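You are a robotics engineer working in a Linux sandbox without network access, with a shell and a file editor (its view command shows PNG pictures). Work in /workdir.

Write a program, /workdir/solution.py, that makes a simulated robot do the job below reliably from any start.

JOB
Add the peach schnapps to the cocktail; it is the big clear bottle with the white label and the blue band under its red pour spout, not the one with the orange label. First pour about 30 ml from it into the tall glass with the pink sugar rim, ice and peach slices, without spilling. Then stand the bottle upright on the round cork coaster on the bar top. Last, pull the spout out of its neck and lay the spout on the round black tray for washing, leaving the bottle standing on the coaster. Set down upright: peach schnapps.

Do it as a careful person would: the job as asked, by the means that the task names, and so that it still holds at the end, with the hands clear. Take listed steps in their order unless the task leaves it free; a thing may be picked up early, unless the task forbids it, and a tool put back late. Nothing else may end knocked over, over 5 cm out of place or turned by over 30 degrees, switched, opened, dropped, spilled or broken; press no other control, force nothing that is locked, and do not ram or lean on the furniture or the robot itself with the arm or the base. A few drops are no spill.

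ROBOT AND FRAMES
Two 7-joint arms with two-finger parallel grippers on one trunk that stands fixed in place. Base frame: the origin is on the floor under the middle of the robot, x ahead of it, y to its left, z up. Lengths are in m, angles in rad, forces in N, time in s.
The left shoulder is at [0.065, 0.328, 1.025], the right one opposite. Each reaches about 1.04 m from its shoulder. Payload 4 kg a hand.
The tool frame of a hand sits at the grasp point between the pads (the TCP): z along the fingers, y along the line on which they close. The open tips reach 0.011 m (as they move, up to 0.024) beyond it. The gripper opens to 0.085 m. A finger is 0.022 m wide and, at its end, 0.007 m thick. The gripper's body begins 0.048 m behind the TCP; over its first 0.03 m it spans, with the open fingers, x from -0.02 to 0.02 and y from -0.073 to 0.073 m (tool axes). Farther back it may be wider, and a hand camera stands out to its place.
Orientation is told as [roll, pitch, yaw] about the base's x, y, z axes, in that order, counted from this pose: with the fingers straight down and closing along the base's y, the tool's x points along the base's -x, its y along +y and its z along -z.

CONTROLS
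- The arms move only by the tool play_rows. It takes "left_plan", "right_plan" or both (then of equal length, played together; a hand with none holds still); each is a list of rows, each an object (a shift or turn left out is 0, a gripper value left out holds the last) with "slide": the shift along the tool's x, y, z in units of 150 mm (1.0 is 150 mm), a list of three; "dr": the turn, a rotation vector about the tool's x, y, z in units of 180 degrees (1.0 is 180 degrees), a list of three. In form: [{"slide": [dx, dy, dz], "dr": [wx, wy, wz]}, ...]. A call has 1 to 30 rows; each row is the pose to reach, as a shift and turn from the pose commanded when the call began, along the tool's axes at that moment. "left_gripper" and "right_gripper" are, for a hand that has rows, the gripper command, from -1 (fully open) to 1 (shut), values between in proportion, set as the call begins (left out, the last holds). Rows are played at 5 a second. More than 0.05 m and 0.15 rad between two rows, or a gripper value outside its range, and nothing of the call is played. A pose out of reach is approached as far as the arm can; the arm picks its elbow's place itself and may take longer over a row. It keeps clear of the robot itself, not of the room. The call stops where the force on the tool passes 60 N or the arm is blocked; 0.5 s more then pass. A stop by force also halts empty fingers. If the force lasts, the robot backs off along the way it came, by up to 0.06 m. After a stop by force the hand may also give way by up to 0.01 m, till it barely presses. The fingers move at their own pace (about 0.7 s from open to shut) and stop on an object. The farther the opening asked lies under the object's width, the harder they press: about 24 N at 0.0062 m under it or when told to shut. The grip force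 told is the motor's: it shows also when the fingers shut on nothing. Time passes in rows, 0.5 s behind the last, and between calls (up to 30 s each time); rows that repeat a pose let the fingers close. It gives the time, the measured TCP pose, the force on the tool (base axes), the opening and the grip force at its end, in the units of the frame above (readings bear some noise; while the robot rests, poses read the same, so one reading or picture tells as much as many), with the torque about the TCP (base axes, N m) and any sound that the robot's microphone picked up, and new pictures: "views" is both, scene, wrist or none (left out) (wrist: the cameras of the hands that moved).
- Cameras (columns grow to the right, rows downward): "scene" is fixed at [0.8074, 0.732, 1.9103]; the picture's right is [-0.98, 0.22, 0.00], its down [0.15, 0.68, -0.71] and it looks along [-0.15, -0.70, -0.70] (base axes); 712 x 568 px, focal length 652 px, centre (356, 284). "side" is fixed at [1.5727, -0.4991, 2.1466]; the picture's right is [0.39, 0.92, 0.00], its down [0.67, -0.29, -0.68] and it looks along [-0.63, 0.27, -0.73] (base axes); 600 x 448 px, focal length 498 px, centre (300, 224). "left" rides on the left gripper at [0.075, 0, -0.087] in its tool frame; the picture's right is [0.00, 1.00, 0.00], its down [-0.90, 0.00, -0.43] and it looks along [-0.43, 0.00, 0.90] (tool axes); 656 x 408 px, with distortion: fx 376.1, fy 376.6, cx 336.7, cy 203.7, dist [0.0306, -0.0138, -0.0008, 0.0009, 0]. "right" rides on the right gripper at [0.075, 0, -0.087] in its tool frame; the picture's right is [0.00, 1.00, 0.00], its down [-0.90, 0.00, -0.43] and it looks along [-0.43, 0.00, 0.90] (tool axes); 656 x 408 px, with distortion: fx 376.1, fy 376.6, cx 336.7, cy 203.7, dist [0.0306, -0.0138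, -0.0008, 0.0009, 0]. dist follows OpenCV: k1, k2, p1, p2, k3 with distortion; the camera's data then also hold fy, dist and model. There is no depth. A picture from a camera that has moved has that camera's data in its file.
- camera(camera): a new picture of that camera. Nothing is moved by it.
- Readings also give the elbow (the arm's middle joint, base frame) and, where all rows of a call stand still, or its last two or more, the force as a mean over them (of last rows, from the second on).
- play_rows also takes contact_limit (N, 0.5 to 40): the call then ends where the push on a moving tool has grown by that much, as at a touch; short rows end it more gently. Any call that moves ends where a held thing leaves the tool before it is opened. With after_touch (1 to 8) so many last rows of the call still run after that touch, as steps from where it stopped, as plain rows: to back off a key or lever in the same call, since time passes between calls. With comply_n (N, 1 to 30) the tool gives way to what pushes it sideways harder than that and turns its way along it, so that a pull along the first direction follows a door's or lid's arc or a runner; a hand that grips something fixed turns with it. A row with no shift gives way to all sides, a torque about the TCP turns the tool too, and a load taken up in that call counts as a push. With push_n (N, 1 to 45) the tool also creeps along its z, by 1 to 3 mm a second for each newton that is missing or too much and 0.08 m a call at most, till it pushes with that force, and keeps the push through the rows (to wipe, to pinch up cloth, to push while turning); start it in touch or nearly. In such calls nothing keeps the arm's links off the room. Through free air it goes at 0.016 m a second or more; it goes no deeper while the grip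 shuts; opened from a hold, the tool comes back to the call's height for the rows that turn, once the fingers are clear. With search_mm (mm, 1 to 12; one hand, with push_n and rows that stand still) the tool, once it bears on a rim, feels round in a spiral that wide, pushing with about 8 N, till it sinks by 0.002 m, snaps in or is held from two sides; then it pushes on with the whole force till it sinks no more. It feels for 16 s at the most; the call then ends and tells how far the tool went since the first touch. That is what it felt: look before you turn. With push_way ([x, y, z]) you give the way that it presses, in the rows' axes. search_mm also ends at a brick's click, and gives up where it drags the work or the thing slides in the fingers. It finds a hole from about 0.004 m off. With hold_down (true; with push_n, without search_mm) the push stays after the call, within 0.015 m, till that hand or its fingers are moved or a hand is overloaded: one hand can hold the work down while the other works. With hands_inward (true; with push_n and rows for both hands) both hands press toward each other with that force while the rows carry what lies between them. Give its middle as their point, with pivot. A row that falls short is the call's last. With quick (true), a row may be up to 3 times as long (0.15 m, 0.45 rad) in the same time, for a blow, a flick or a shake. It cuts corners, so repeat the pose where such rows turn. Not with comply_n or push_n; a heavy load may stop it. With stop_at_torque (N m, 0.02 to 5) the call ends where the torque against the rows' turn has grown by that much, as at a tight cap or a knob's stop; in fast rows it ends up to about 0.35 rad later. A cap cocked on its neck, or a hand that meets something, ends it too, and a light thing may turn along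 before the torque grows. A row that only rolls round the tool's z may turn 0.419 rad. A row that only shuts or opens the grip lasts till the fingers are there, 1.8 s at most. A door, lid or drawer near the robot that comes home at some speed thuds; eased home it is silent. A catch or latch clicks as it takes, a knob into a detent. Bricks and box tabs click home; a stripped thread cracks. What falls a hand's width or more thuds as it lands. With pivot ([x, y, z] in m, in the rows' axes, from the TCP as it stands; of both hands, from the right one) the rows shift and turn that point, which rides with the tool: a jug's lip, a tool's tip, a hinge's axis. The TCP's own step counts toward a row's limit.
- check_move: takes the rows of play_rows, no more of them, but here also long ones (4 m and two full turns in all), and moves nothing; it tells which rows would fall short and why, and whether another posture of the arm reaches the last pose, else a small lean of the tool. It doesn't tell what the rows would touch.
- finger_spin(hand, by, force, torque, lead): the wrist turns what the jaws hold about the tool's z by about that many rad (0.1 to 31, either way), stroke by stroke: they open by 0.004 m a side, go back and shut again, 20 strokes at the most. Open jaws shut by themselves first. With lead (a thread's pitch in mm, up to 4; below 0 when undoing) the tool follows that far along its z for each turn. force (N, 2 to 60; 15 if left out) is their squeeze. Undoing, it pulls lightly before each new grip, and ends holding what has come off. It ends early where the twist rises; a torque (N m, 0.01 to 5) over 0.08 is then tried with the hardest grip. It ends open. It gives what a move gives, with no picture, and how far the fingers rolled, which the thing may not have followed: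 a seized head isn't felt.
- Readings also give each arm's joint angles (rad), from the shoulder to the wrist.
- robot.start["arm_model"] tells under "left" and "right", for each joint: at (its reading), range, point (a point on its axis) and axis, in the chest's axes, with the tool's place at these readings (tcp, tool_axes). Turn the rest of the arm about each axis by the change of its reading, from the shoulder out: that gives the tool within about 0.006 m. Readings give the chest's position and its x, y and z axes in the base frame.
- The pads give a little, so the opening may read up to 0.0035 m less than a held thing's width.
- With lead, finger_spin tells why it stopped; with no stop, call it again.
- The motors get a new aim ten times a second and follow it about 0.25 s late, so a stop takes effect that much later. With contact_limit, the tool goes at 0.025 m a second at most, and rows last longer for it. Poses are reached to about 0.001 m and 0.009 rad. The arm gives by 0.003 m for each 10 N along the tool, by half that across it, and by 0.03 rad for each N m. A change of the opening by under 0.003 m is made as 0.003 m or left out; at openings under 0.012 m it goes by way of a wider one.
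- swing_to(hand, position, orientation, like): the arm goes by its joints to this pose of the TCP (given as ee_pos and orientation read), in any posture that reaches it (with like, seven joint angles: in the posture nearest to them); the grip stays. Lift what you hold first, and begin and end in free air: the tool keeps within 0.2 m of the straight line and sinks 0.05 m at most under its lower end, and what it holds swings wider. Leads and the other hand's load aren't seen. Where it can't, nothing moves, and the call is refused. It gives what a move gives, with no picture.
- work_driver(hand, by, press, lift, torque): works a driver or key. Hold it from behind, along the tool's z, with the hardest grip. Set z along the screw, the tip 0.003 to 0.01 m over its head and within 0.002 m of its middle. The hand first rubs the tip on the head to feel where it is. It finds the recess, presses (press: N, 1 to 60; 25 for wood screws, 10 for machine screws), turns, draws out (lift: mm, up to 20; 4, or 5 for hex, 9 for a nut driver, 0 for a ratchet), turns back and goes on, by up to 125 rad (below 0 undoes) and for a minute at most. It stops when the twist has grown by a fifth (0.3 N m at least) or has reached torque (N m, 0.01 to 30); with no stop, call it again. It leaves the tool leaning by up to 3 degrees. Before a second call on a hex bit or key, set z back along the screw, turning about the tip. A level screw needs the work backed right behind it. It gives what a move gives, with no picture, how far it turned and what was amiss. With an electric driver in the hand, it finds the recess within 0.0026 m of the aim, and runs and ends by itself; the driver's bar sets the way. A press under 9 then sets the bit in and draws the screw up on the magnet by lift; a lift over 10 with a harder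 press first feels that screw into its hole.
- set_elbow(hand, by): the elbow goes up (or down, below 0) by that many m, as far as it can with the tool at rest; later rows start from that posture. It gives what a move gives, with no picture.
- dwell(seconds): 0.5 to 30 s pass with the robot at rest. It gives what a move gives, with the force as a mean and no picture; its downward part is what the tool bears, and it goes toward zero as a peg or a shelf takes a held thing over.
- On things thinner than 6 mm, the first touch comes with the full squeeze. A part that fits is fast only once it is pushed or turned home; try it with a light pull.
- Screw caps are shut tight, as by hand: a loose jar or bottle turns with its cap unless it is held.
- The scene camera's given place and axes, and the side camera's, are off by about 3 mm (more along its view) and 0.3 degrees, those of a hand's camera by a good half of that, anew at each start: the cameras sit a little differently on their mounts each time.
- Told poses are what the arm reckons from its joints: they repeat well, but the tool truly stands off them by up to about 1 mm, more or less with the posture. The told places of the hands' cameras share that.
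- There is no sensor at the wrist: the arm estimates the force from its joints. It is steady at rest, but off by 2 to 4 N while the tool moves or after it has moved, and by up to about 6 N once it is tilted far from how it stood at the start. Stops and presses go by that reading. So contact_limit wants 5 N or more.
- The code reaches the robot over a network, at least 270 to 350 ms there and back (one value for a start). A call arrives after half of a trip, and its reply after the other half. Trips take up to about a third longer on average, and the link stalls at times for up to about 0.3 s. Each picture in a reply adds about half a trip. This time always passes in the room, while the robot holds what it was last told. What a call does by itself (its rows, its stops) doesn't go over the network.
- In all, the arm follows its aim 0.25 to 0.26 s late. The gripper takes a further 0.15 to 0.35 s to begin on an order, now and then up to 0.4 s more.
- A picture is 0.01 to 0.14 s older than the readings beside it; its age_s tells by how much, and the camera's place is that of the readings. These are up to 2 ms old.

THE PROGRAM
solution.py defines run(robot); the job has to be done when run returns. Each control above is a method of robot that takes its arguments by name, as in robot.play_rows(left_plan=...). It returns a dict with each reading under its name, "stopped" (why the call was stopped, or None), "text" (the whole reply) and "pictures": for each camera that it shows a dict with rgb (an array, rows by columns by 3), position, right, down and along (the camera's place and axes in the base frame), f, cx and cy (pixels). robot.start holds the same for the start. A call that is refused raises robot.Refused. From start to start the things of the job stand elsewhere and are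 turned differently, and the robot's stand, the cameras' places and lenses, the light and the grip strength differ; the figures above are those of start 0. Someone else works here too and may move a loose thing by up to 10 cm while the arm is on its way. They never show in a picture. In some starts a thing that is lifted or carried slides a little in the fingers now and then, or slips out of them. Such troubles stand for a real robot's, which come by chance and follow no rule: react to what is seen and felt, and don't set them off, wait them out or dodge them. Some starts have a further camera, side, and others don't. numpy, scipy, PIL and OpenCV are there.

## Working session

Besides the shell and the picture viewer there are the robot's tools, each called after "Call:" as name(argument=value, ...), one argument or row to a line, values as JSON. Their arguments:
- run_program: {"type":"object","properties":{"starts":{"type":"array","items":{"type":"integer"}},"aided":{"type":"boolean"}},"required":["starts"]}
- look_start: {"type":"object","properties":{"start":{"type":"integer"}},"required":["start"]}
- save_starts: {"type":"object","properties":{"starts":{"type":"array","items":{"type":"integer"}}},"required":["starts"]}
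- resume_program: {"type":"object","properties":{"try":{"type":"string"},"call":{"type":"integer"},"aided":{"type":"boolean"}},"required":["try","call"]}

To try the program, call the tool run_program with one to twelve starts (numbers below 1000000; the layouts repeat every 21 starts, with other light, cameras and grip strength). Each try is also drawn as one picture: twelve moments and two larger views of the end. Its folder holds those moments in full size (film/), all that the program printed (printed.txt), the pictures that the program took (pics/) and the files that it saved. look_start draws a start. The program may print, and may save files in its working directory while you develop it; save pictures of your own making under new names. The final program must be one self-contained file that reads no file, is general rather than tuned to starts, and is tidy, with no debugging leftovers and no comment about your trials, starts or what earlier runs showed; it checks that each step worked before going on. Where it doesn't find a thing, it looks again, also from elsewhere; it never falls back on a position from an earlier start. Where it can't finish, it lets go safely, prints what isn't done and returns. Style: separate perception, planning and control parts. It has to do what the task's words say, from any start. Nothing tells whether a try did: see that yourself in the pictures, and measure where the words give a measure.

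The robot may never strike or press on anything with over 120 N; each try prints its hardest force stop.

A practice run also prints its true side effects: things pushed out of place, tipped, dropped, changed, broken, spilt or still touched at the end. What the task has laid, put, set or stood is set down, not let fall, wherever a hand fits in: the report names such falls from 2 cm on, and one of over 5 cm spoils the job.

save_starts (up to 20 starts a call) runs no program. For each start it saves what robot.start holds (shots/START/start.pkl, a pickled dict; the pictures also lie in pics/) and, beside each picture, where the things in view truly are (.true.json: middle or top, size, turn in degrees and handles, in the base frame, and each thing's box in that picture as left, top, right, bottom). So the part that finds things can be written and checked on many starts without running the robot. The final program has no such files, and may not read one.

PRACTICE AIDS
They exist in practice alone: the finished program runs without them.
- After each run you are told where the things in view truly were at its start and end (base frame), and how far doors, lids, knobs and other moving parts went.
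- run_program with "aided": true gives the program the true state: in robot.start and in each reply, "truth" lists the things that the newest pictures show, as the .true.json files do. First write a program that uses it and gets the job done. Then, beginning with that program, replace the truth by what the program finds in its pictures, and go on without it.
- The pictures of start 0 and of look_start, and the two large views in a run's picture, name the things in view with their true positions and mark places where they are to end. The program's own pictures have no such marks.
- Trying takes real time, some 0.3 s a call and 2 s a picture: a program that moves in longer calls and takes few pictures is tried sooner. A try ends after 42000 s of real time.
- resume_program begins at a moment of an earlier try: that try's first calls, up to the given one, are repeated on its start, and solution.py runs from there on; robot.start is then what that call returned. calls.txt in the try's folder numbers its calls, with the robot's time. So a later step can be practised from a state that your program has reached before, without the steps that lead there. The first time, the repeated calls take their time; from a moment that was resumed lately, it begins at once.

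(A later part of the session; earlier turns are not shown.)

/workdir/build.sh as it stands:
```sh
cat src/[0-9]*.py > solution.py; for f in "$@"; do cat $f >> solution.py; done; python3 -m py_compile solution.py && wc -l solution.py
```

```bash
cd /workdir && cat src/2_plan.py
```

```text
# =============================================================================
# Planning
# =============================================================================

NECK_GRIP, BODY_GRIP, COLLAR_GRIP = 0.253, 0.122, 0.296     # TCP heights on the bottle
CARRY_HEIGHT = 0.025        # of the bottle's foot over the bar top
TRAVEL_HEIGHT = 0.46        # of a hand that passes over everything on the bar top
STANDOFF = 0.13             # a hand looks from this far before it closes in
AMPLE_ROOM, LEAST_ROOM = 0.04, 0.004

JOINT_TORQUES = np.array([39.0, 39.0, 39.0, 39.0, 9.0, 9.0, 9.0])
# Masses: kg, the joint that carries it, and its share of the way between two joints (7 is the TCP).
ARM_MASSES = [(1.16, 1, 1, 3, 0.24), (1.16, 2, 1, 3, 0.78), (0.93, 3, 3, 5, 0.24), (0.68, 4, 3, 5, 0.87),
              (0.68, 5, 5, 7, 0.15), (0.5, 6, 5, 7, 0.44), (1.35, 6, 5, 7, 0.71)]
# Bodies are sets of balls (x, y, z, radius); what is in their way are posts (x, y, radius, low, high).
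HAND_BALLS = np.array([[0, 0, -z, 0.047] for z in (0.27, 0.23, 0.19, 0.15)]
                      + [[0, 0, -0.11, 0.043], [0.07, 0, -0.1, 0.025]]
                      + [[0, s * y, z, r] for s in (1, -1) for y, z, r in (
                          (0.053, -0.063, 0.022), (0.056, -0.03, 0.016), (0.047, 0.0, 0.012))])
BOTTLE_BALLS = np.array([[0, 0, z, BODY_RADIUS + 0.002] for z in np.linspace(0.01, 0.17, 7)])
NO_BALLS = np.zeros((0, 4))


def bottle_posts(foot):
    x, y, z = foot
    return [[x, y, BODY_RADIUS, z, z + 0.19], [x, y, COLLAR_RADIUS + 0.003, z, z + TIP[2]]]


def axis_post(foot):
    """The bottle's axis alone, for a hand that is to come about it."""
    x, y, z = foot
    return [x, y, 0.0, z, z + TIP[2]]


def glass_posts(foot):
    x, y, z = foot
    return [[x, y, RIM_RADIUS, z, z + RIM_HIGH + 0.014]]


def placed_balls(pose, balls):
    return np.c_[pose.place(balls[:, :3]), balls[:, 3]]


def ball_posts(balls):
    x, y, z, r = balls.reshape(-1, 4).T
    return np.c_[x, y, r, z - 0.8 * r, z + 0.8 * r].tolist()


def clearance(balls, posts):
    """The least distance of each set of balls from the posts."""
    x, y, z, r = np.moveaxis(balls, -1, 0)
    least = np.full(x.shape, np.inf)
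    for px, py, radius, low, high in posts:
        beside = np.maximum(np.hypot(x - px, y - py) - radius, 0)
        least = np.minimum(least, np.hypot(beside, np.maximum(np.maximum(low - z, z - high), 0)))
    return (least - r).min(-1)


class Arm:
    """Kinematics, body and strength of one arm.  Joint angles may come in batches."""

    def __init__(self, model, chest):
        self.rest = np.array(model["at"])
        self.low, self.high = np.array(model["range"]).T
        self.points = chest.place(model["point"])
        self.shoulder = self.points[1]
        self.axes = unit(model["axis"]) @ chest.R.T
        axes = Rotation.from_matrix(np.transpose(model["tool_axes"])).as_matrix()
        self.tool = chest * Pose(np.array(model["tcp"]), axes)

    def chain(self, q):
        """The places of the joints and the TCP, the joints' axes and the tool's axes."""
        R, shift = np.broadcast_to(np.eye(3), q.shape[:-1] + (3, 3)), 0.0
        points, axes = [], []
        for k in range(7):
            points.append(R @ self.points[k] + shift)
            axes.append(R @ self.axes[k])
            R = R @ turn(self.axes[k], q[..., k] - self.rest[k])
            shift = points[-1] - R @ self.points[k]
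        return np.stack(points + [R @ self.tool.p + shift], -2), np.stack(axes, -2), R @ self.tool.R

    @staticmethod
    def jacobian(points, axes):
        columns = np.concatenate([np.cross(axes, points[..., 7:, :] - points[..., :7, :]), 0.3 * axes], -1)
        return np.swapaxes(columns, -1, -2)

    def solve(self, q, p, R, rounds=4):
        """The nearest joint angles for a batch of tool poses, and by how much they miss."""
        for k in range(rounds + 1):
            points, axes, now = self.chain(q)
            spin = Rotation.from_matrix(R @ np.swapaxes(now, 1, 2)).as_rotvec()
            error = np.c_[p - points[:, 7], 0.3 * spin]
            if k == rounds:
                return q, np.linalg.norm(error, axis=1)
            J = self.jacobian(points, axes)
            Jt = np.swapaxes(J, 1, 2)
            step = (Jt @ np.linalg.solve(J @ Jt + 1e-4 * np.eye(6), error[..., None]))[..., 0]
            step /= np.maximum(np.abs(step).max(1, keepdims=True) / 0.4, 1)
            q = np.clip(q + step, self.low, self.high)

    def follow(self, q, routes):
        """The joint angles along routes (equally long lists of poses), and the worst miss of each."""
        q = np.broadcast_to(q, (len(routes), 7))
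        points, _, R = self.chain(q)
        p, track, worst = points[:, 7], [], 0.0
        for leg in zip(*routes):
            goal_p, goal_R = np.array([pose.p for pose in leg]), np.array([pose.R for pose in leg])
            spin = Rotation.from_matrix(goal_R @ np.swapaxes(R, 1, 2)).as_rotvec()
            count = 1 + int(max(np.linalg.norm(goal_p - p, axis=1).max() / 0.04,
                                np.linalg.norm(spin, axis=1).max() / 0.16))
            for share in np.arange(1, count + 1) / count:
                q, miss = self.solve(q, p + share * (goal_p - p), Rotation.from_rotvec(share * spin).as_matrix() @ R)
                track.append(q)
                worst = np.maximum(worst, miss)
            p, R = goal_p, goal_R
        return np.stack(track, 1), worst

    def balls(self, q, load=NO_BALLS):
        """The arm, the hand and its load (given in the tool frame) as balls."""
        points, _, R = self.chain(q)
        shares = np.linspace(0, 1, 7)[1:, None]
        links = [points[..., [a], :] * (1 - shares) + points[..., [b], :] * shares for a, b in ((1, 3), (3, 5))]
        hand = np.r_[HAND_BALLS, load]
        centres = np.concatenate(links + [points[..., 7:, :] + hand[:, :3] @ np.swapaxes(R, -1, -2)], -2)
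        radii = np.r_[np.full(12, 0.055), hand[:, 3]]
        return np.concatenate([centres, np.broadcast_to(radii[:, None], centres.shape[:-1] + (1,))], -1)

    def ease(self, q):
        """How far the arm is from its joints' ends and from singular postures, scaled to a length."""
        J = self.jacobian(*self.chain(q)[:2])
        agility = np.sqrt(np.abs(np.linalg.eigvalsh(J @ np.swapaxes(J, -1, -2))[..., 0]))
        return np.minimum(0.15 * np.minimum(q - self.low, self.high - q).min(-1), 0.6 * agility)

    def lifting_strength(self, q):
        """The upward force at the TCP that the motors can give besides bearing the arm."""
        points, axes, _ = self.chain(q)

        def levers(point):
            return (axes * np.cross(point[..., None, :] - points[..., :7, :], UP)).sum(-1)

        own = sum(9.81 * mass * (np.arange(7) <= joint)
                  * levers(points[..., a, :] * (1 - share) + points[..., b, :] * share)
                  for mass, joint, a, b, share in ARM_MASSES)
        lever = levers(points[..., 7, :])
        return ((JOINT_TORQUES - np.sign(lever) * own) / np.maximum(np.abs(lever), 1e-6)).min(-1)


@dataclass
class Ways:
    """Routes (equally long lists of tool poses) to choose from, each with a cost."""

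    purpose: str
    routes: list
    costs: list
    strength_wanted: float = 0.0    # N of upward force at the route's end


@dataclass
class Planner:
    """Chooses among routes for one arm by the room that they leave."""

    arm: Arm
    joints: np.ndarray
    posts: list
    bar: float
    load: np.ndarray

    def room(self, track):
        balls = self.arm.balls(track, self.load)
        room = np.minimum(clearance(balls, self.posts), self.arm.ease(track))
        if len(self.load):      # the elbow is raised on the way while the bottle is carried
            return room
        return np.minimum(room, (balls[..., 3:14, 2] - balls[..., 3:14, 3]).min(-1) - self.bar - 0.02)

    def rate(self, routes, joints=None):
        """Each route's score, which is -inf where it cannot be taken, and its joint angles."""
        track, miss = self.arm.follow(self.joints if joints is None else joints, routes)
        room = np.minimum(self.room(track), AMPLE_ROOM)
        least = LEAST_ROOM if joints is not None else min(LEAST_ROOM, self.room(self.joints) - 0.002)
        possible = (miss < 0.003) & (room.min(1) > least)
        return np.where(possible, room.min(1) + 0.5 * room.mean(1), -np.inf), track

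    def best(self, ways, scores, ends):
        scores = scores + 0.002 * np.minimum(self.arm.lifting_strength(ends), ways.strength_wanted)
        if not np.isfinite(scores).any():
            raise Setback(f"there is no free way to {ways.purpose}")
        return int(np.argmax(scores))

    def choose(self, ways):
        """The number of the best route from where the arm is."""
        scores, track = self.rate(ways.routes)
        return self.best(ways, scores - ways.costs, track[:, -1])

    def route(self, ways):
        return ways.routes[self.choose(ways)]

    def entry(self, ways):
        """The first pose of the route that is best in any posture, and that posture.

        Each route is tried backward from its end, with the elbow more or less swung out.
        """
        elbows = (-0.4, -0.9, -1.3, -1.7)
        routes = [route for route in ways.routes for _ in elbows]
        bearings = np.array([azimuth_of(route[-1].p - self.arm.shoulder) for route in routes])
        out = np.resize(elbows, len(routes))
        seeds = np.stack(np.broadcast_arrays(bearings * self.arm.axes[0, 2] + 0.54 * out, 0.4 - 0.4 * out,
                                             out, 1.5, -0.2, -0.2, -0.8 * out), -1)
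        ends, _ = self.arm.solve(seeds, np.array([r[-1].p for r in routes]), np.array([r[-1].R for r in routes]), 25)
        scores, track = self.rate([route[::-1] for route in routes], ends)
        swing = self.joints + np.linspace(0, 1, 13)[1:, None] * (track[:, -1:] - self.joints)
        scores[clearance(self.arm.balls(swing), self.posts).min(1) < 0.01] = -np.inf
        scores -= np.repeat(ways.costs, len(elbows)) + 0.002 * np.abs(track[:, -1] - self.joints).max(1)
        k = self.best(ways, scores, ends)
        return routes[k][0], track[k, -1]


def over(pose, bar):
    """The pose raised to where the hand passes over everything."""
    return pose.shifted(max(bar + TRAVEL_HEIGHT - pose.p[2], 0) * UP)


def degrees(first, last, step):
    return np.radians(np.arange(first, last + step / 2, step))


def ways_to_watch(target, bar, azimuth, distance, hiding):
    """To poses from which the hand's camera sees the target past the hiding posts, near the azimuth."""
    routes, costs = [], []
    for swerve in degrees(-60, 60, 15):
        for dip in degrees(35, 65, 15):
            reach = max(distance, (bar + TRAVEL_HEIGHT + 0.07 - target[2]) / np.sin(dip))
            back = np.sin(dip) * UP - np.cos(dip) * heading(azimuth + swerve)
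            sight = np.c_[target + np.linspace(0.07, reach, 16)[:, None] * back, np.zeros(16)]
            routes.append([looking_pose(target + reach * back, target)])
            costs.append(0.012 * abs(swerve) + 0.01 * dip + 0.1 * (reach - distance)
                         - 0.6 * min(clearance(sight, hiding), 0.06))
    return Ways("a place to look from", routes, costs)


BOTTLE_AZIMUTHS = degrees(-85, 40, 5)
HANDY_AZIMUTH = np.radians(-40)


def neck_pose(foot, azimuth):
    return tool_pose(foot + NECK_GRIP * UP, azimuth)


def body_pose(foot, azimuth):
    return tool_pose(foot + BODY_GRIP * UP, azimuth)


def ways_to_bottle(foot, bar):
    """From above to before the bottle's neck, about the neck, and down to the body."""
    routes = []
    for azimuth in BOTTLE_AZIMUTHS:
        before = neck_pose(foot, azimuth).backed(STANDOFF).shifted(0.04 * UP)
        routes.append([over(before, bar), before, neck_pose(foot, azimuth), body_pose(foot, azimuth)])
    return Ways("the bottle", routes, 0.01 * np.abs(BOTTLE_AZIMUTHS - HANDY_AZIMUTH))


def plan_stroke(planner, bottle, any_yaw):
    """With the hand about the neck: the azimuths (from, to) of the next turn of the bottle.

    They are equal once the hand can take the body there with the spout bent to its left.
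    """
    azimuths = BOTTLE_AZIMUTHS
    free = azimuths[planner.rate([[neck_pose(bottle.p, a)] for a in azimuths])[0] > 0.035]
    needed = wrap(azimuths + np.pi / 2 - azimuth_of(bottle.R[:, 0])) * (not any_yaw)
    costs = 0.01 * np.abs(azimuths - HANDY_AZIMUTH) + 0.008 * np.abs(needed) + 0.01 * (np.abs(needed) > 0.15)
    k = planner.choose(Ways("the bottle's body", [[neck_pose(bottle.p, a), body_pose(bottle.p, a)] for a in azimuths], costs))
    goal, needed = azimuths[k], needed[k]
    if abs(needed) < 0.15:
        return goal, goal
    low, high = np.r_[free, goal].min(), np.r_[free, goal].max()
    stroke = np.clip(needed, low - high, high - low)
    if abs(stroke) < 0.1:
        raise Setback("there is no room to turn the bottle")
    begin = np.clip(goal - stroke, max(low, low - stroke), min(high, high - stroke))
    return begin, begin + stroke


def detours(begin, end):
    """Poses to pass through between two poses, each with its cost: on the line or beside it."""
    side, spin = unit(np.cross(UP, end.p - begin.p)), begin.turn_to(end)
    return [(Pose(begin.p + gone * (end.p - begin.p) + by * side, begin.R @ Rotation.from_rotvec(turned * spin).as_matrix()),
             0.06 * abs(by) + 0.005 * abs(turned - gone))
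            for gone, turned in ((0.5, 0.5), (0.3, 1.0), (0.5, 0.0)) for by in (0.0, -0.06, 0.06, -0.13, 0.13)]


def held_upright(foot, azimuth, in_hand):
    """The tool pose, pointing about at the azimuth, that holds the bottle upright over foot."""
    level = tool_pose(np.zeros(3), azimuth) * in_hand
    return upright(foot, azimuth_of(level.R[:, 0])) * in_hand.inverse()


def ways_to_coaster(begin, foot, in_hand):
    """With the upright bottle round the glass to stand over foot, and the empty hand's way back."""
    routes, costs = [], []
    for azimuth in degrees(-100, 10, 10):
        end = held_upright(foot, azimuth, in_hand)
        for via, cost in detours(begin, end):
            routes.append([via, end, end.backed(0.09)])
            costs.append(cost + 0.01 * abs(azimuth - HANDY_AZIMUTH))
    return Ways("the coaster", routes, costs)


DOSE = 30.0                                 # ml
READY_TILT, MOST_TILT, TILT_PER_ROW = np.radians([70.0, 128.0, 5.0])
POUR_ROWS, ROW_TIME = 26, 0.2
TIP_OVER_RIM, TIP_BEFORE_MIDDLE, STAND_BACK = 0.03, 0.014, 0.16
FLOW = 26.6                                 # ml/s under 1 m of liquid; it goes with the root of the head
INSIDE = np.array([[0.008, INNER_RADIUS], [0.16, INNER_RADIUS], [0.17, 0.033], [0.185, 0.028], [0.198, 0.021],
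                   [0.21, 0.015], [0.225, 0.011], [0.292, 0.0095]])     # height, inner radius


@dataclass(frozen=True)
class Pour:
    """The way of the tool that tips the bottle to the hand's left, its spout over the glass."""

    glass: np.ndarray
    azimuth: float
    in_hand: Pose

    def pose(self, tilt):
        level = held_upright(np.zeros(3), self.azimuth, self.in_hand)
        tipped = Pose(np.zeros(3), turn(heading(self.azimuth), -tilt)) * level
        tip = (tipped * self.in_hand).place(TIP)
        height = max(RIM_HIGH + TIP_OVER_RIM, CARRY_HEIGHT + BODY_RADIUS * np.sin(tilt) + tip[2])
        back = np.interp(tilt, [0, READY_TILT], [STAND_BACK, TIP_BEFORE_MIDDLE])
        return tipped.shifted(self.glass + height * UP - back * heading(self.azimuth + np.pi / 2) - tip)

    def poses(self, first, last, step=0.12):
        return [self.pose(t) for t in np.linspace(first, last, 2 + int(abs(last - first) / step))[1:]]

    def posts(self):
        """The room that the hand and the bottle sweep."""
        balls = np.r_[HAND_BALLS, placed_balls(self.in_hand, BOTTLE_BALLS)]
        return ball_posts(np.array([placed_balls(pose, balls) for pose in self.poses(1.0, MOST_TILT, 0.4)]))


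def plan_pour(planner, begin, glass, in_hand):
    """The pour, and the poses that carry the bottle to where it begins."""
    pours, routes, costs = [], [], []
    for azimuth in degrees(-85, -15, 10):
        pour = Pour(glass, azimuth, in_hand)
        tipping = [pour.pose(0.0)] + pour.poses(0.0, MOST_TILT, 0.4)
        for via, cost in detours(begin, tipping[0]):
            pours.append(pour)
            routes.append([via] + tipping)
            costs.append(cost + 0.012 * abs(azimuth - np.radians(-55)))
    k = planner.choose(Ways("the glass", routes, costs))
    return pours[k], routes[k][:2]


class Contents:
    """The liquid in the bottle, reckoned with the inside cut into equal cells."""

    CELL = 0.003
    CELL_ML = 1e6 * CELL ** 3

    def __init__(self):
        across = (np.arange(-12, 12) + 0.5) * self.CELL
        x, y, z = np.meshgrid(across, across, np.arange(INSIDE[0, 0], INSIDE[-1, 0], self.CELL) + self.CELL / 2)
        inside = np.hypot(x, y) < np.interp(z, *INSIDE.T)
        self.x, self.z = x[inside], z[inside]

    def volume(self, level):
        return self.CELL_ML * ramp(level - self.z, -self.CELL / 2, self.CELL / 2).sum()

    def flow(self, volume, tilt):
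        heights = self.z * np.cos(tilt) - self.x * np.sin(tilt)
        below = int(np.clip(volume / self.CELL_ML, 0, len(heights) - 1))
        head = np.partition(heights, below)[below] - (TIP[2] * np.cos(tilt) - TIP[0] * np.sin(tilt))
        return FLOW * np.sqrt(max(head, 0.0))

    def poured(self, volume, tilts):
        left = volume
        for tilt in np.interp(np.arange(0, len(tilts), 0.25), np.arange(len(tilts)), tilts):
            left -= self.flow(left, tilt) * ROW_TIME / 4
        return volume - left

    def tilts_for(self, volume, dose):
        """The tilt in each row of one call that pours the dose and ends ready again."""
        rows = np.arange(1, POUR_ROWS + 1)
        steepest = READY_TILT + TILT_PER_ROW * np.minimum(rows, POUR_ROWS - rows)
        low, high = READY_TILT, MOST_TILT
        for _ in range(10):
            top = (low + high) / 2
            low, high = (top, high) if self.poured(volume, np.minimum(steepest, top)) < dose else (low, top)
        return np.minimum(steepest, top)


def collar_pose(bottle, azimuth, pitch):
    return tool_pose(bottle.place(COLLAR_GRIP * UP), azimuth, pitch).backed(0.004)


def ways_to_spout(bottle, bar, shoulder):
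    """From above to before the spout's collar and about it, with strength left to pull."""
    bearing = azimuth_of(bottle.p - shoulder)
    grips = [collar_pose(bottle, bearing + swerve, pitch) for swerve in degrees(-20, 50, 10) for pitch in degrees(0, 20, 10)]
    routes = [[over(grip.backed(STANDOFF), bar), grip.backed(STANDOFF), grip] for grip in grips]
    return Ways("the spout", routes, np.zeros(len(routes)), 45.0)


def ways_to_tray(tray, shoulder):
    """From above to just over the tray's floor and down to it, the hand as steep as it can be."""
    bearing = azimuth_of(tray - shoulder)
    routes, costs = [], []
    for radius, around in [(0.08, 0.0), (0.08, 0.7), (0.115, 0.0), (0.115, 0.5), (0.115, 1.0)]:
        spot = tray - radius * heading(bearing + around) + (TRAY_FLOOR + 0.025) * UP
        for swerve in degrees(-10, 20, 10):
            for pitch in degrees(20, 68, 8):
                down = tool_pose(spot, bearing + swerve, pitch)
                top = over(tool_pose(spot - 0.2 * heading(bearing + swerve), bearing + swerve, pitch / 2), tray[2])
                routes.append([top, down.shifted(0.06 * UP).backed(0.02), down])
                costs.append(0.05 * radius + 0.01 * abs(swerve) - 0.03 * pitch)
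    return Ways("the tray", routes, costs)


def ways_to_lying_spout(spout, bar):
    """From above down to the lying spout, the fingers closing across it."""
    routes, costs = [], []
    for along in (0.0, np.pi):
        for swerve in degrees(-30, 30, 15):
            for pitch in degrees(40, 90, 10):
                azimuth = azimuth_of(spout.R[:, 0]) + along + swerve
                down = tool_pose(np.r_[spout.p[:2], bar + 0.02], azimuth, pitch)
                above = down.backed(0.09)
                top = over(tool_pose(above.p - 0.05 * heading(azimuth), azimuth, pitch / 2), bar)
                routes.append([top, above, down])
                costs.append(0.03 * abs(swerve) + 0.01 * abs(pitch - 1.1))
    return Ways("the lying spout", routes, costs)
```

```bash
cd /workdir && cat src/1_percept.py
```

```text
# =============================================================================
# Perception
# =============================================================================

class View:
    """One picture with its camera, and the colour maps that are drawn from it."""

    def __init__(self, picture):
        self.rgb = np.asarray(picture["rgb"], np.float32)
        self.eye = np.array(picture["position"], float)
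        self.axes = np.array([picture["right"], picture["down"], picture["along"]], float)
        self.focal = np.array([picture["f"], picture.get("fy", picture["f"])], float)
        self.centre = np.array([picture["cx"], picture["cy"]], float) - 0.5
        self.dist = np.array(picture.get("dist", np.zeros(5)), float)

    def project(self, points):
        local = (np.asarray(points, float) - self.eye) @ self.axes.T
        depth = np.maximum(local[..., 2], 1e-4)
        x, y = np.clip(local[..., 0] / depth, -1.5, 1.5), np.clip(local[..., 1] / depth, -1.5, 1.5)
        k1, k2, p1, p2, k3 = self.dist
        r2 = x * x + y * y
        gain = 1 + r2 * (k1 + r2 * (k2 + r2 * k3))
        xy = np.stack([x * gain + 2 * p1 * x * y + p2 * (r2 + 2 * x * x),
                       y * gain + p1 * (r2 + 2 * y * y) + 2 * p2 * x * y], -1)
        return xy * self.focal + self.centre

    def holds(self, pixels):
        height, width = self.rgb.shape[:2]
        return ((pixels >= 1) & (pixels <= [width - 2, height - 2])).all(-1)

    @staticmethod
    def sample(image, pixels):
        """The image's values at a two-dimensional array of pixel places."""
        return cv2.remap(image, pixels.astype(np.float32), None, cv2.INTER_LINEAR,
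                         borderMode=cv2.BORDER_REPLICATE)

    @cached_property
    def contrasts(self):
        """Per colour a linear map in which its things are brighter than their surroundings."""
        r, g, b = cv2.split(cv2.GaussianBlur(self.rgb, (0, 0), 0.7))
        return {"red": (r - 2 * g + b) / 35, "blue": (b - r) / 14,
                "pink": cv2.GaussianBlur(r - 2 * g + b, (0, 0), 1.0) / 8,
                "cork": cv2.GaussianBlur(r - b, (0, 0), 0.8) / 18, "black": -g / 30}

    @cached_property
    def likeness(self):
        """Per colour a map of 0 to 1: how well each pixel matches it."""
        r, g, b = cv2.split(cv2.GaussianBlur(self.rgb, (0, 0), 1.2) + 4)
        u, v = np.log(r / g), np.log(b / g)
        light = (r + g + b) / (3 * np.percentile(g, 90))
        maps = {
            "red": ramp(u, 0.5, 0.75) * ramp(v + 0.6 * u, 0.0, 0.15) * ramp(r, 70, 100),
            "orange": ramp(u, 0.35, 0.5) * ramp(-v - 0.5 * u, 0.05, 0.2) * ramp(r, 70, 100),
            "blue": ramp(v - u, 0.12, 0.28) * ramp(v, 0.0, 0.08) * ramp(b, 35, 50),
            "pink": (ramp(u + v, 0.0, 0.08) * ramp(u, 0.1, 0.18) * ramp(u, 0.65, 0.5)
                     * ramp(light, 0.42, 0.55)),
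            "cork": (ramp(u - v, 0.33, 0.45) * ramp(u - v, 1.1, 0.9) * ramp(u + v, 0.08, 0.0)
                     * ramp(light, 0.4, 0.55)),
            "black": ramp(np.abs(u - v), 0.32, 0.22) * ramp(light, 0.75, 0.6),
        }
        return {name: m.astype(np.float32) for name, m in maps.items()}


# An outline is a list of (colour, points, outward normals) in the thing's frame, as seen from eye.

def ring(radius, height, count):
    return radius * heading(np.arange(count) * 2 * np.pi / count) + height * UP


def tube_sides(colour, centres, radii, eye):
    side = unit(np.cross(np.gradient(centres, axis=0), centres - eye))
    return [(colour, centres + s * side * np.reshape(radii, (-1, 1)), s * side) for s in (1, -1)]


def cylinder_sides(colour, radius, low, high, count, eye):
    return tube_sides(colour, np.linspace(low, high, count)[:, None] * UP, radius, eye)


def arc_facing(way, radius, height, half_angle, count):
    spokes = heading(azimuth_of(way) + np.linspace(-half_angle, half_angle, count))
    return radius * spokes + height * UP, spokes


def disc_edge(colour, radius, low, high, count, eye):
    """Edge of a flat round thing: the far half of its facing side, the near half of the other."""
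    near, far = (low, high) if eye[2] > high else (high, low)
    return [(colour, *arc_facing(eye, radius, near, 1.5, count)),
            (colour, *arc_facing(-eye, radius, far, 1.5, count))]


def band_outline(eye):
    parts = cylinder_sides("blue", BAND_RADIUS, BAND_LOW + 0.003, BAND_HIGH - 0.004, 9, eye)
    for height, way in ((BAND_LOW, -UP), (BAND_HIGH, UP)):
        points, _ = arc_facing(eye, BAND_RADIUS, height, 0.9, 7)
        parts.append(("blue", points, np.tile(way, (7, 1))))
    return parts


def spout_outline(eye):
    z = np.linspace(0.303, 0.3375, 12)
    x, radii = (np.interp(z, NOZZLE[:, 1], NOZZLE[:, k]) for k in (0, 2))
    parts = tube_sides("red", np.c_[x, 0 * z, z], radii, eye)
    parts.append(("red", np.tile(TIP + [0.0005, 0, 0.0008], (2, 1)), np.tile([0.57, 0, 0.82], (2, 1))))
    for side in (1, -1):
        way = turn(UP, side * 1.3) @ eye
        parts.append(("red", *arc_facing(way, COLLAR_RADIUS, (COLLAR_LOW + COLLAR_HIGH) / 2, 0.35, 4)))
    return parts


def bottle_outline(eye):
    return band_outline(eye) + spout_outline(eye)


def glass_outline(eye):
    near, _ = arc_facing(eye, RIM_RADIUS, RIM_LOW, 1.1, 12)
    return cylinder_sides("pink", RIM_RADIUS, RIM_LOW + 0.004, RIM_HIGH, 6, eye) + [
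        ("pink", near, np.tile(-UP, (12, 1))),
        ("pink", *arc_facing(-eye, RIM_RADIUS, RIM_HIGH, 1.4, 16))]


def coaster_outline(eye):
    return disc_edge("cork", COASTER_RADIUS, 0.001, COASTER_HEIGHT, 18, eye)


def tray_outline(eye):
    return disc_edge("black", TRAY_RADIUS, TRAY_HEIGHT - 0.006, TRAY_HEIGHT, 24, eye)


@dataclass
class Fit:
    pose: Pose
    values: np.ndarray
    support: list       # per view, the share of the outline that lies on edges of its colours

    @property
    def best(self):
        return max(self.support)


def find_edges(view, pose, outline, shift, reach):
    """Look across the outline for the steps in colour; gives points, image normals, offsets, weights."""
    found = []
    steps = np.linspace(-1, 1, 33)
    for colour, points, normals in outline(pose.inverse().place(view.eye)):
        pixels = view.project(pose.place(points))
        across = unit(view.project(pose.place(points + 0.001 * normals)) - pixels)
        scale = view.focal[0] / np.linalg.norm(pose.place(points[0]) - view.eye)
        offsets = steps * max(reach * scale, 3.5)
        gap = max(1.5, 0.3 * reach * scale)
        line = (pixels + shift)[:, None] + across[:, None] * offsets[:, None]
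        image = view.contrasts[colour]
        drop = view.sample(image, line - gap * across[:, None]) - view.sample(image, line + gap * across[:, None])
        drop *= view.holds(line)
        weighed = np.maximum(drop, 0) * (1 - 0.4 * steps ** 2)
        peak = weighed.argmax(1)
        crest = np.maximum(drop - 0.6 * drop[np.arange(len(peak)), peak][:, None], 0)
        crest *= np.abs(offsets - offsets[peak][:, None]) <= 1.5 * gap
        offset = (crest * offsets).sum(1) / np.maximum(crest.sum(1), 1e-6)
        inner = pixels + shift + across * (offset - gap - 1)[:, None]
        weight = ramp(weighed.max(1), 0.6, 1.2) * ramp(view.sample(view.likeness[colour], inner[None])[0], 0.05, 0.3)
        found.append((points, across, offset, weight))
    return [np.concatenate(column) for column in zip(*found)]


def fit_outline(views, outline, pose_of, start, spread, reaches=(0.012, 0.008, 0.005, 0.003, 0.002)):
    """Fit pose_of(values) so that the outline lies on edges in the views.

    spread tells how far each value may stray from start.  Each view may shift a
    little in its picture, since its camera's given place is not exact.
    """
    start, spread = np.array(start, float), np.array(spread, float)
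    n = len(start)
    ranges = [np.linalg.norm(pose_of(start).place(outline(UP + 1)[0][1][0]) - v.eye) for v in views]
    slack = [v.focal[0] * np.hypot(0.0015 / r, 0.004 * r + 0.002) for v, r in zip(views, ranges)]
    sigma = np.r_[spread, np.repeat(slack, 2)]
    change = np.zeros(len(sigma))
    for reach in reaches:
        values = start + change[:n]
        pose = pose_of(values)
        nudged = [pose_of(values + 1e-4 * e) for e in np.eye(n)]
        rows, offsets, weights, limits = [], [], [], []
        for k, view in enumerate(views):
            own = slice(n + 2 * k, n + 2 * k + 2)
            points, across, offset, weight = find_edges(view, pose, outline, change[own], reach)
            pixels = view.project(pose.place(points))
            row = np.zeros((len(points), len(sigma)))
            for i, other in enumerate(nudged):
                row[:, i] = ((view.project(other.place(points)) - pixels) * across).sum(1) / 1e-4
            row[:, own] = across
            rows.append(row)
            offsets.append(offset)
            weights.append(weight)
            limits.append(np.full(len(points), 0.8 + 0.25 * reach * view.focal[0] / ranges[k]))
        jacobian, offset, weight, limit = map(np.concatenate, (rows, offsets, weights, limits))
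        step = np.zeros(len(sigma))
        for softness in (4, 2, 1, 1):
            trust = weight / (1 + ((offset - jacobian @ step) / (softness * limit)) ** 2) / (2 * limit) ** 2
            step = np.linalg.solve(jacobian.T @ (jacobian * trust[:, None]) + np.diag(sigma ** -2),
                                   jacobian.T @ (trust * offset) - change / sigma ** 2)
        change += step
    agreement = weight * np.exp(-0.5 * ((offset - jacobian @ step) / limit) ** 2)
    values = start + change[:n]
    return Fit(pose_of(values), values, [float(a.mean()) for a in np.split(agreement, len(views))])


def colour_share(view, colour, feet, points):
    """For each foot, how much of the points about it shows the colour."""
    image, total = view.likeness[colour], np.zeros(len(feet), np.float32)
    for first in range(0, len(feet), 20000):
        pixels = view.project(feet[first:first + 20000, None] + np.asarray(points))
        total[first:first + 20000] = (view.sample(image, pixels) * view.holds(pixels)).mean(1)
    return total


def bottle_vote(view, feet):
    return np.sqrt(colour_share(view, "blue", feet, [0.24 * UP, 0.25 * UP])
                   * colour_share(view, "red", feet, [0.298 * UP, 0.312 * UP]))


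def other_bottle_vote(view, feet):
    return np.sqrt(colour_share(view, "orange", feet, [0.235 * UP, 0.245 * UP])
                   * colour_share(view, "orange", feet, [0.295 * UP, 0.308 * UP]))


def ring_vote(colour, inside, outside):
    return lambda view, feet: np.maximum(
        colour_share(view, colour, feet, inside) - colour_share(view, colour, feet, outside), 0)


@dataclass(frozen=True)
class RoundThing:
    name: str
    vote: object
    outline: object
    grid: float


GLASS = RoundThing("glass", ring_vote("pink", ring(0.036, 0.218, 12), np.r_[
    ring(0.07, 0.23, 8), [0.15 * UP, 0.17 * UP]]), glass_outline, 0.006)
COASTER = RoundThing("coaster", ring_vote("cork", np.r_[ring(0.04, 0.006, 10), ring(0.015, 0.006, 3)],
                                          ring(0.064, 0.0, 10)), coaster_outline, 0.008)
TRAY = RoundThing("tray", ring_vote("black", np.r_[ring(0.16, 0.012, 16), ring(0.08, 0.004, 6)],
                                    ring(0.2, 0.012, 16)), tray_outline, 0.012)


def search_grid(heights, step, near=None, within=0.16):
    """Places for a thing's foot: all that the arms reach, or those about a place."""
    if near is None:
        axes = [np.arange(0.25, 1.3, step), np.arange(-0.7, 0.7, step)]
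    else:
        axes = [middle + np.arange(-within, within, step) for middle in near[:2]]
    return np.stack(np.meshgrid(*axes, np.atleast_1d(heights), indexing="ij"), -1).reshape(-1, 3)


def best_places(views, vote, feet, count=3):
    """The feet with the most votes, well apart from each other, each with its votes."""
    votes = sum(vote(view, feet) for view in views)
    places = []
    while len(places) < count and votes.max() > 0.2:
        top = votes.max()
        close = np.linalg.norm(feet - feet[votes.argmax()], axis=1)
        crest = (close < 0.025) & (votes > 0.85 * top)
        places.append((np.average(feet[crest], 0, votes[crest]), float(top)))
        votes = votes * (close > 0.04)
    return places


def find_round(thing, views, bar, near=None):
    """The foot of the glass, coaster or tray on the bar top, or None."""
    fits = [(fit_outline(views, thing.outline, upright, foot, [0.02, 0.02, 0.002]), votes)
            for foot, votes in best_places(views, thing.vote, search_grid(bar, thing.grid, near))]
    fits = [(fit, votes) for fit, votes in fits if fit.best > 0.3]
    if not fits:
        return None
    fit, _ = max(fits, key=lambda f: sum(f[0].support) + f[1])
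    return np.r_[fit.pose.p[:2], bar]


def find_other_bottle(views, bar):
    """The foot of the bottle with the orange neck, or None."""
    places = best_places(views, other_bottle_vote, search_grid(bar, 0.006), 1)
    return places[0][0] if places and places[0][1] > 0.8 else None


def fit_standing_bottle(views, foot, height_spread, yaw=None):
    """Fit x, y, z and yaw of the upright bottle from a rough foot."""
    def pose_of(v):
        return upright(v[:3], v[3])
    rough = fit_outline(views, bottle_outline, pose_of, np.r_[foot, yaw or 0.0],
                        [0.02, 0.02, height_spread, 1e-3], (0.012, 0.008, 0.005))
    yaws = np.arange(6) * np.pi / 3 if yaw is None else [yaw]
    fits = [fit_outline(views, bottle_outline, pose_of, np.r_[rough.pose.p, y],
                        [0.02, 0.02, height_spread, 1.0], (0.006, 0.004, 0.003, 0.002, 0.0015)) for y in yaws]
    return max(fits, key=lambda f: sum(f.support))


def find_bottle(views, bar=None, near=None):
    """The pose of the standing schnapps bottle, or None; the bar's height may be unknown."""
    heights = np.arange(0.7, 1.1, 0.012) if bar is None else bar
    feet = search_grid(heights, 0.009 if bar is None else 0.004, near)
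    fits = [fit_standing_bottle(views, foot, 0.03 if bar is None else 0.002)
            for foot, _ in best_places(views, bottle_vote, feet, 2)]
    fits = [fit for fit in fits if fit.best > 0.4]
    return max(fits, key=lambda f: sum(f.support)).pose if fits else None


def track_bottle(views, bottle, spread=0.002):
    """The standing bottle's pose anew, or None; it may have been moved."""
    fit = fit_standing_bottle(views, bottle.p, spread)
    return fit.pose if fit.best > 0.55 else find_bottle(views, bottle.p[2], bottle.p)


def fit_held_bottle(views, tool, in_hand):
    """The bottle's pose in the tool frame after it may have slid or turned between the pads, or None."""
    def held(v):
        return Pose(np.array([v[0], 0, v[1]]), turn((0, 1, 0), v[2])) * in_hand * upright(np.zeros(3), v[3])

    fits = [fit_outline(views, bottle_outline, lambda v: tool * held(v), [slide, 0, 0, 0], [0.015, 0.002, 0.05, 0.1])
            for slide in (0.0, -0.015, 0.015, -0.03)]
    fit = max(fits, key=lambda f: sum(f.support) - 3 * abs(f.values[0]))
    return held(fit.values) if fit.best > 0.45 else None


def shows_band(view, bottle):
    """Whether the top of the blue band is seen where the bottle's pose puts it."""
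    points = bottle.place(np.array([0.255, 0.26, 0.265])[:, None] * UP)
    return colour_share(view, "blue", np.zeros((1, 3)), points)[0] > 0.3


def find_level(view, bottle):
    """The liquid's height in the upright, held bottle, or None.

    Seen from the holding hand, the surface meets the far wall in a thin teal line.
    """
    step = 0.00025
    heights = np.arange(0.175, 0.075, -step)
    spokes = heading(azimuth_of(-bottle.inverse().place(view.eye)) + np.linspace(-0.85, 0.85, 61))
    wall = view.sample(view.rgb, view.project(bottle.place(INNER_RADIUS * spokes + heights[:, None, None] * UP)))
    r, g, b = cv2.split(cv2.GaussianBlur(wall, (0, 0), 1.2) + 4)
    teal = np.log(g * b / r ** 2) / 2
    line = np.clip(teal - np.roll(teal, 9, 0), 0, 0.09) + np.clip(teal - np.roll(teal, -9, 0), -0.01, 0.04)
    line *= ramp(teal - np.percentile(teal, 70), -0.04, 0.0)
    line[:9] = line[-9:] = 0
    strength = cv2.dilate(line, np.ones((11, 1))).mean(1)
    middle = int(np.clip(strength.argmax(), 14, len(heights) - 15))
    if strength[middle] < 0.04:
        return None
    near = line[middle - 14:middle + 15]
    return float(np.median(heights[middle - 14 + near.argmax(0)][near.max(0) >= strength[middle] / 2]))


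def band_stands_at(views, foot):
    """Whether the blue band is seen where the bottle has it when it stands on foot."""
    fit = fit_outline(views, band_outline, upright, foot, [0.01, 0.01, 0.002])
    return fit.best > 0.4 and level_distance(fit.pose.p, foot) < 0.015


def find_lying_spout(views, floor, near, within):
    """The spout that lies on the floor's height about a place, or None.

    The pose is at its middle, with x along it.  It is the slim red shape of that
    size when the pictures are redrawn as seen from above.
    """
    cell = 0.0015
    grid = search_grid(floor + 0.011, cell, near, within)
    side = int(round(np.sqrt(len(grid))))
    grid = grid.reshape(side, side, 3)
    found = []
    for view in views:
        pixels = view.project(grid)
        red = view.sample(view.likeness["red"], pixels) * view.holds(pixels) > 0.4
        count, labels = cv2.connectedComponents(red.astype(np.uint8))
        for label in range(1, count):
            points = grid[labels == label]
            if not 0.0006 < len(points) * cell ** 2 < 0.003:
                continue
            middle = points.mean(0)
            spreads, axes = np.linalg.eigh(np.cov((points - middle)[:, :2].T))
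            breadth, length = np.sqrt(spreads)
            if 0.012 < length < 0.027 and breadth < min(0.011, 0.62 * length):
                steepness = unit(view.eye - middle)[2]
                found.append((steepness - level_distance(middle, near), upright(middle, azimuth_of(axes[:, 1]))))
    return max(found, key=lambda f: f[0])[1] if found else None
```

```bash
cd /workdir && bash build.sh dev_tail.py && ls runs | tail -20
```

```text
1576 solution.py
003_start0
004_start8
005_start8
006_start8
007_start8
008_start20
009_start0
009_start1
009_start20
010_start20
011_start0
011_start1
011_start11
011_start15
011_start2
011_start20
011_start4
011_start9
```

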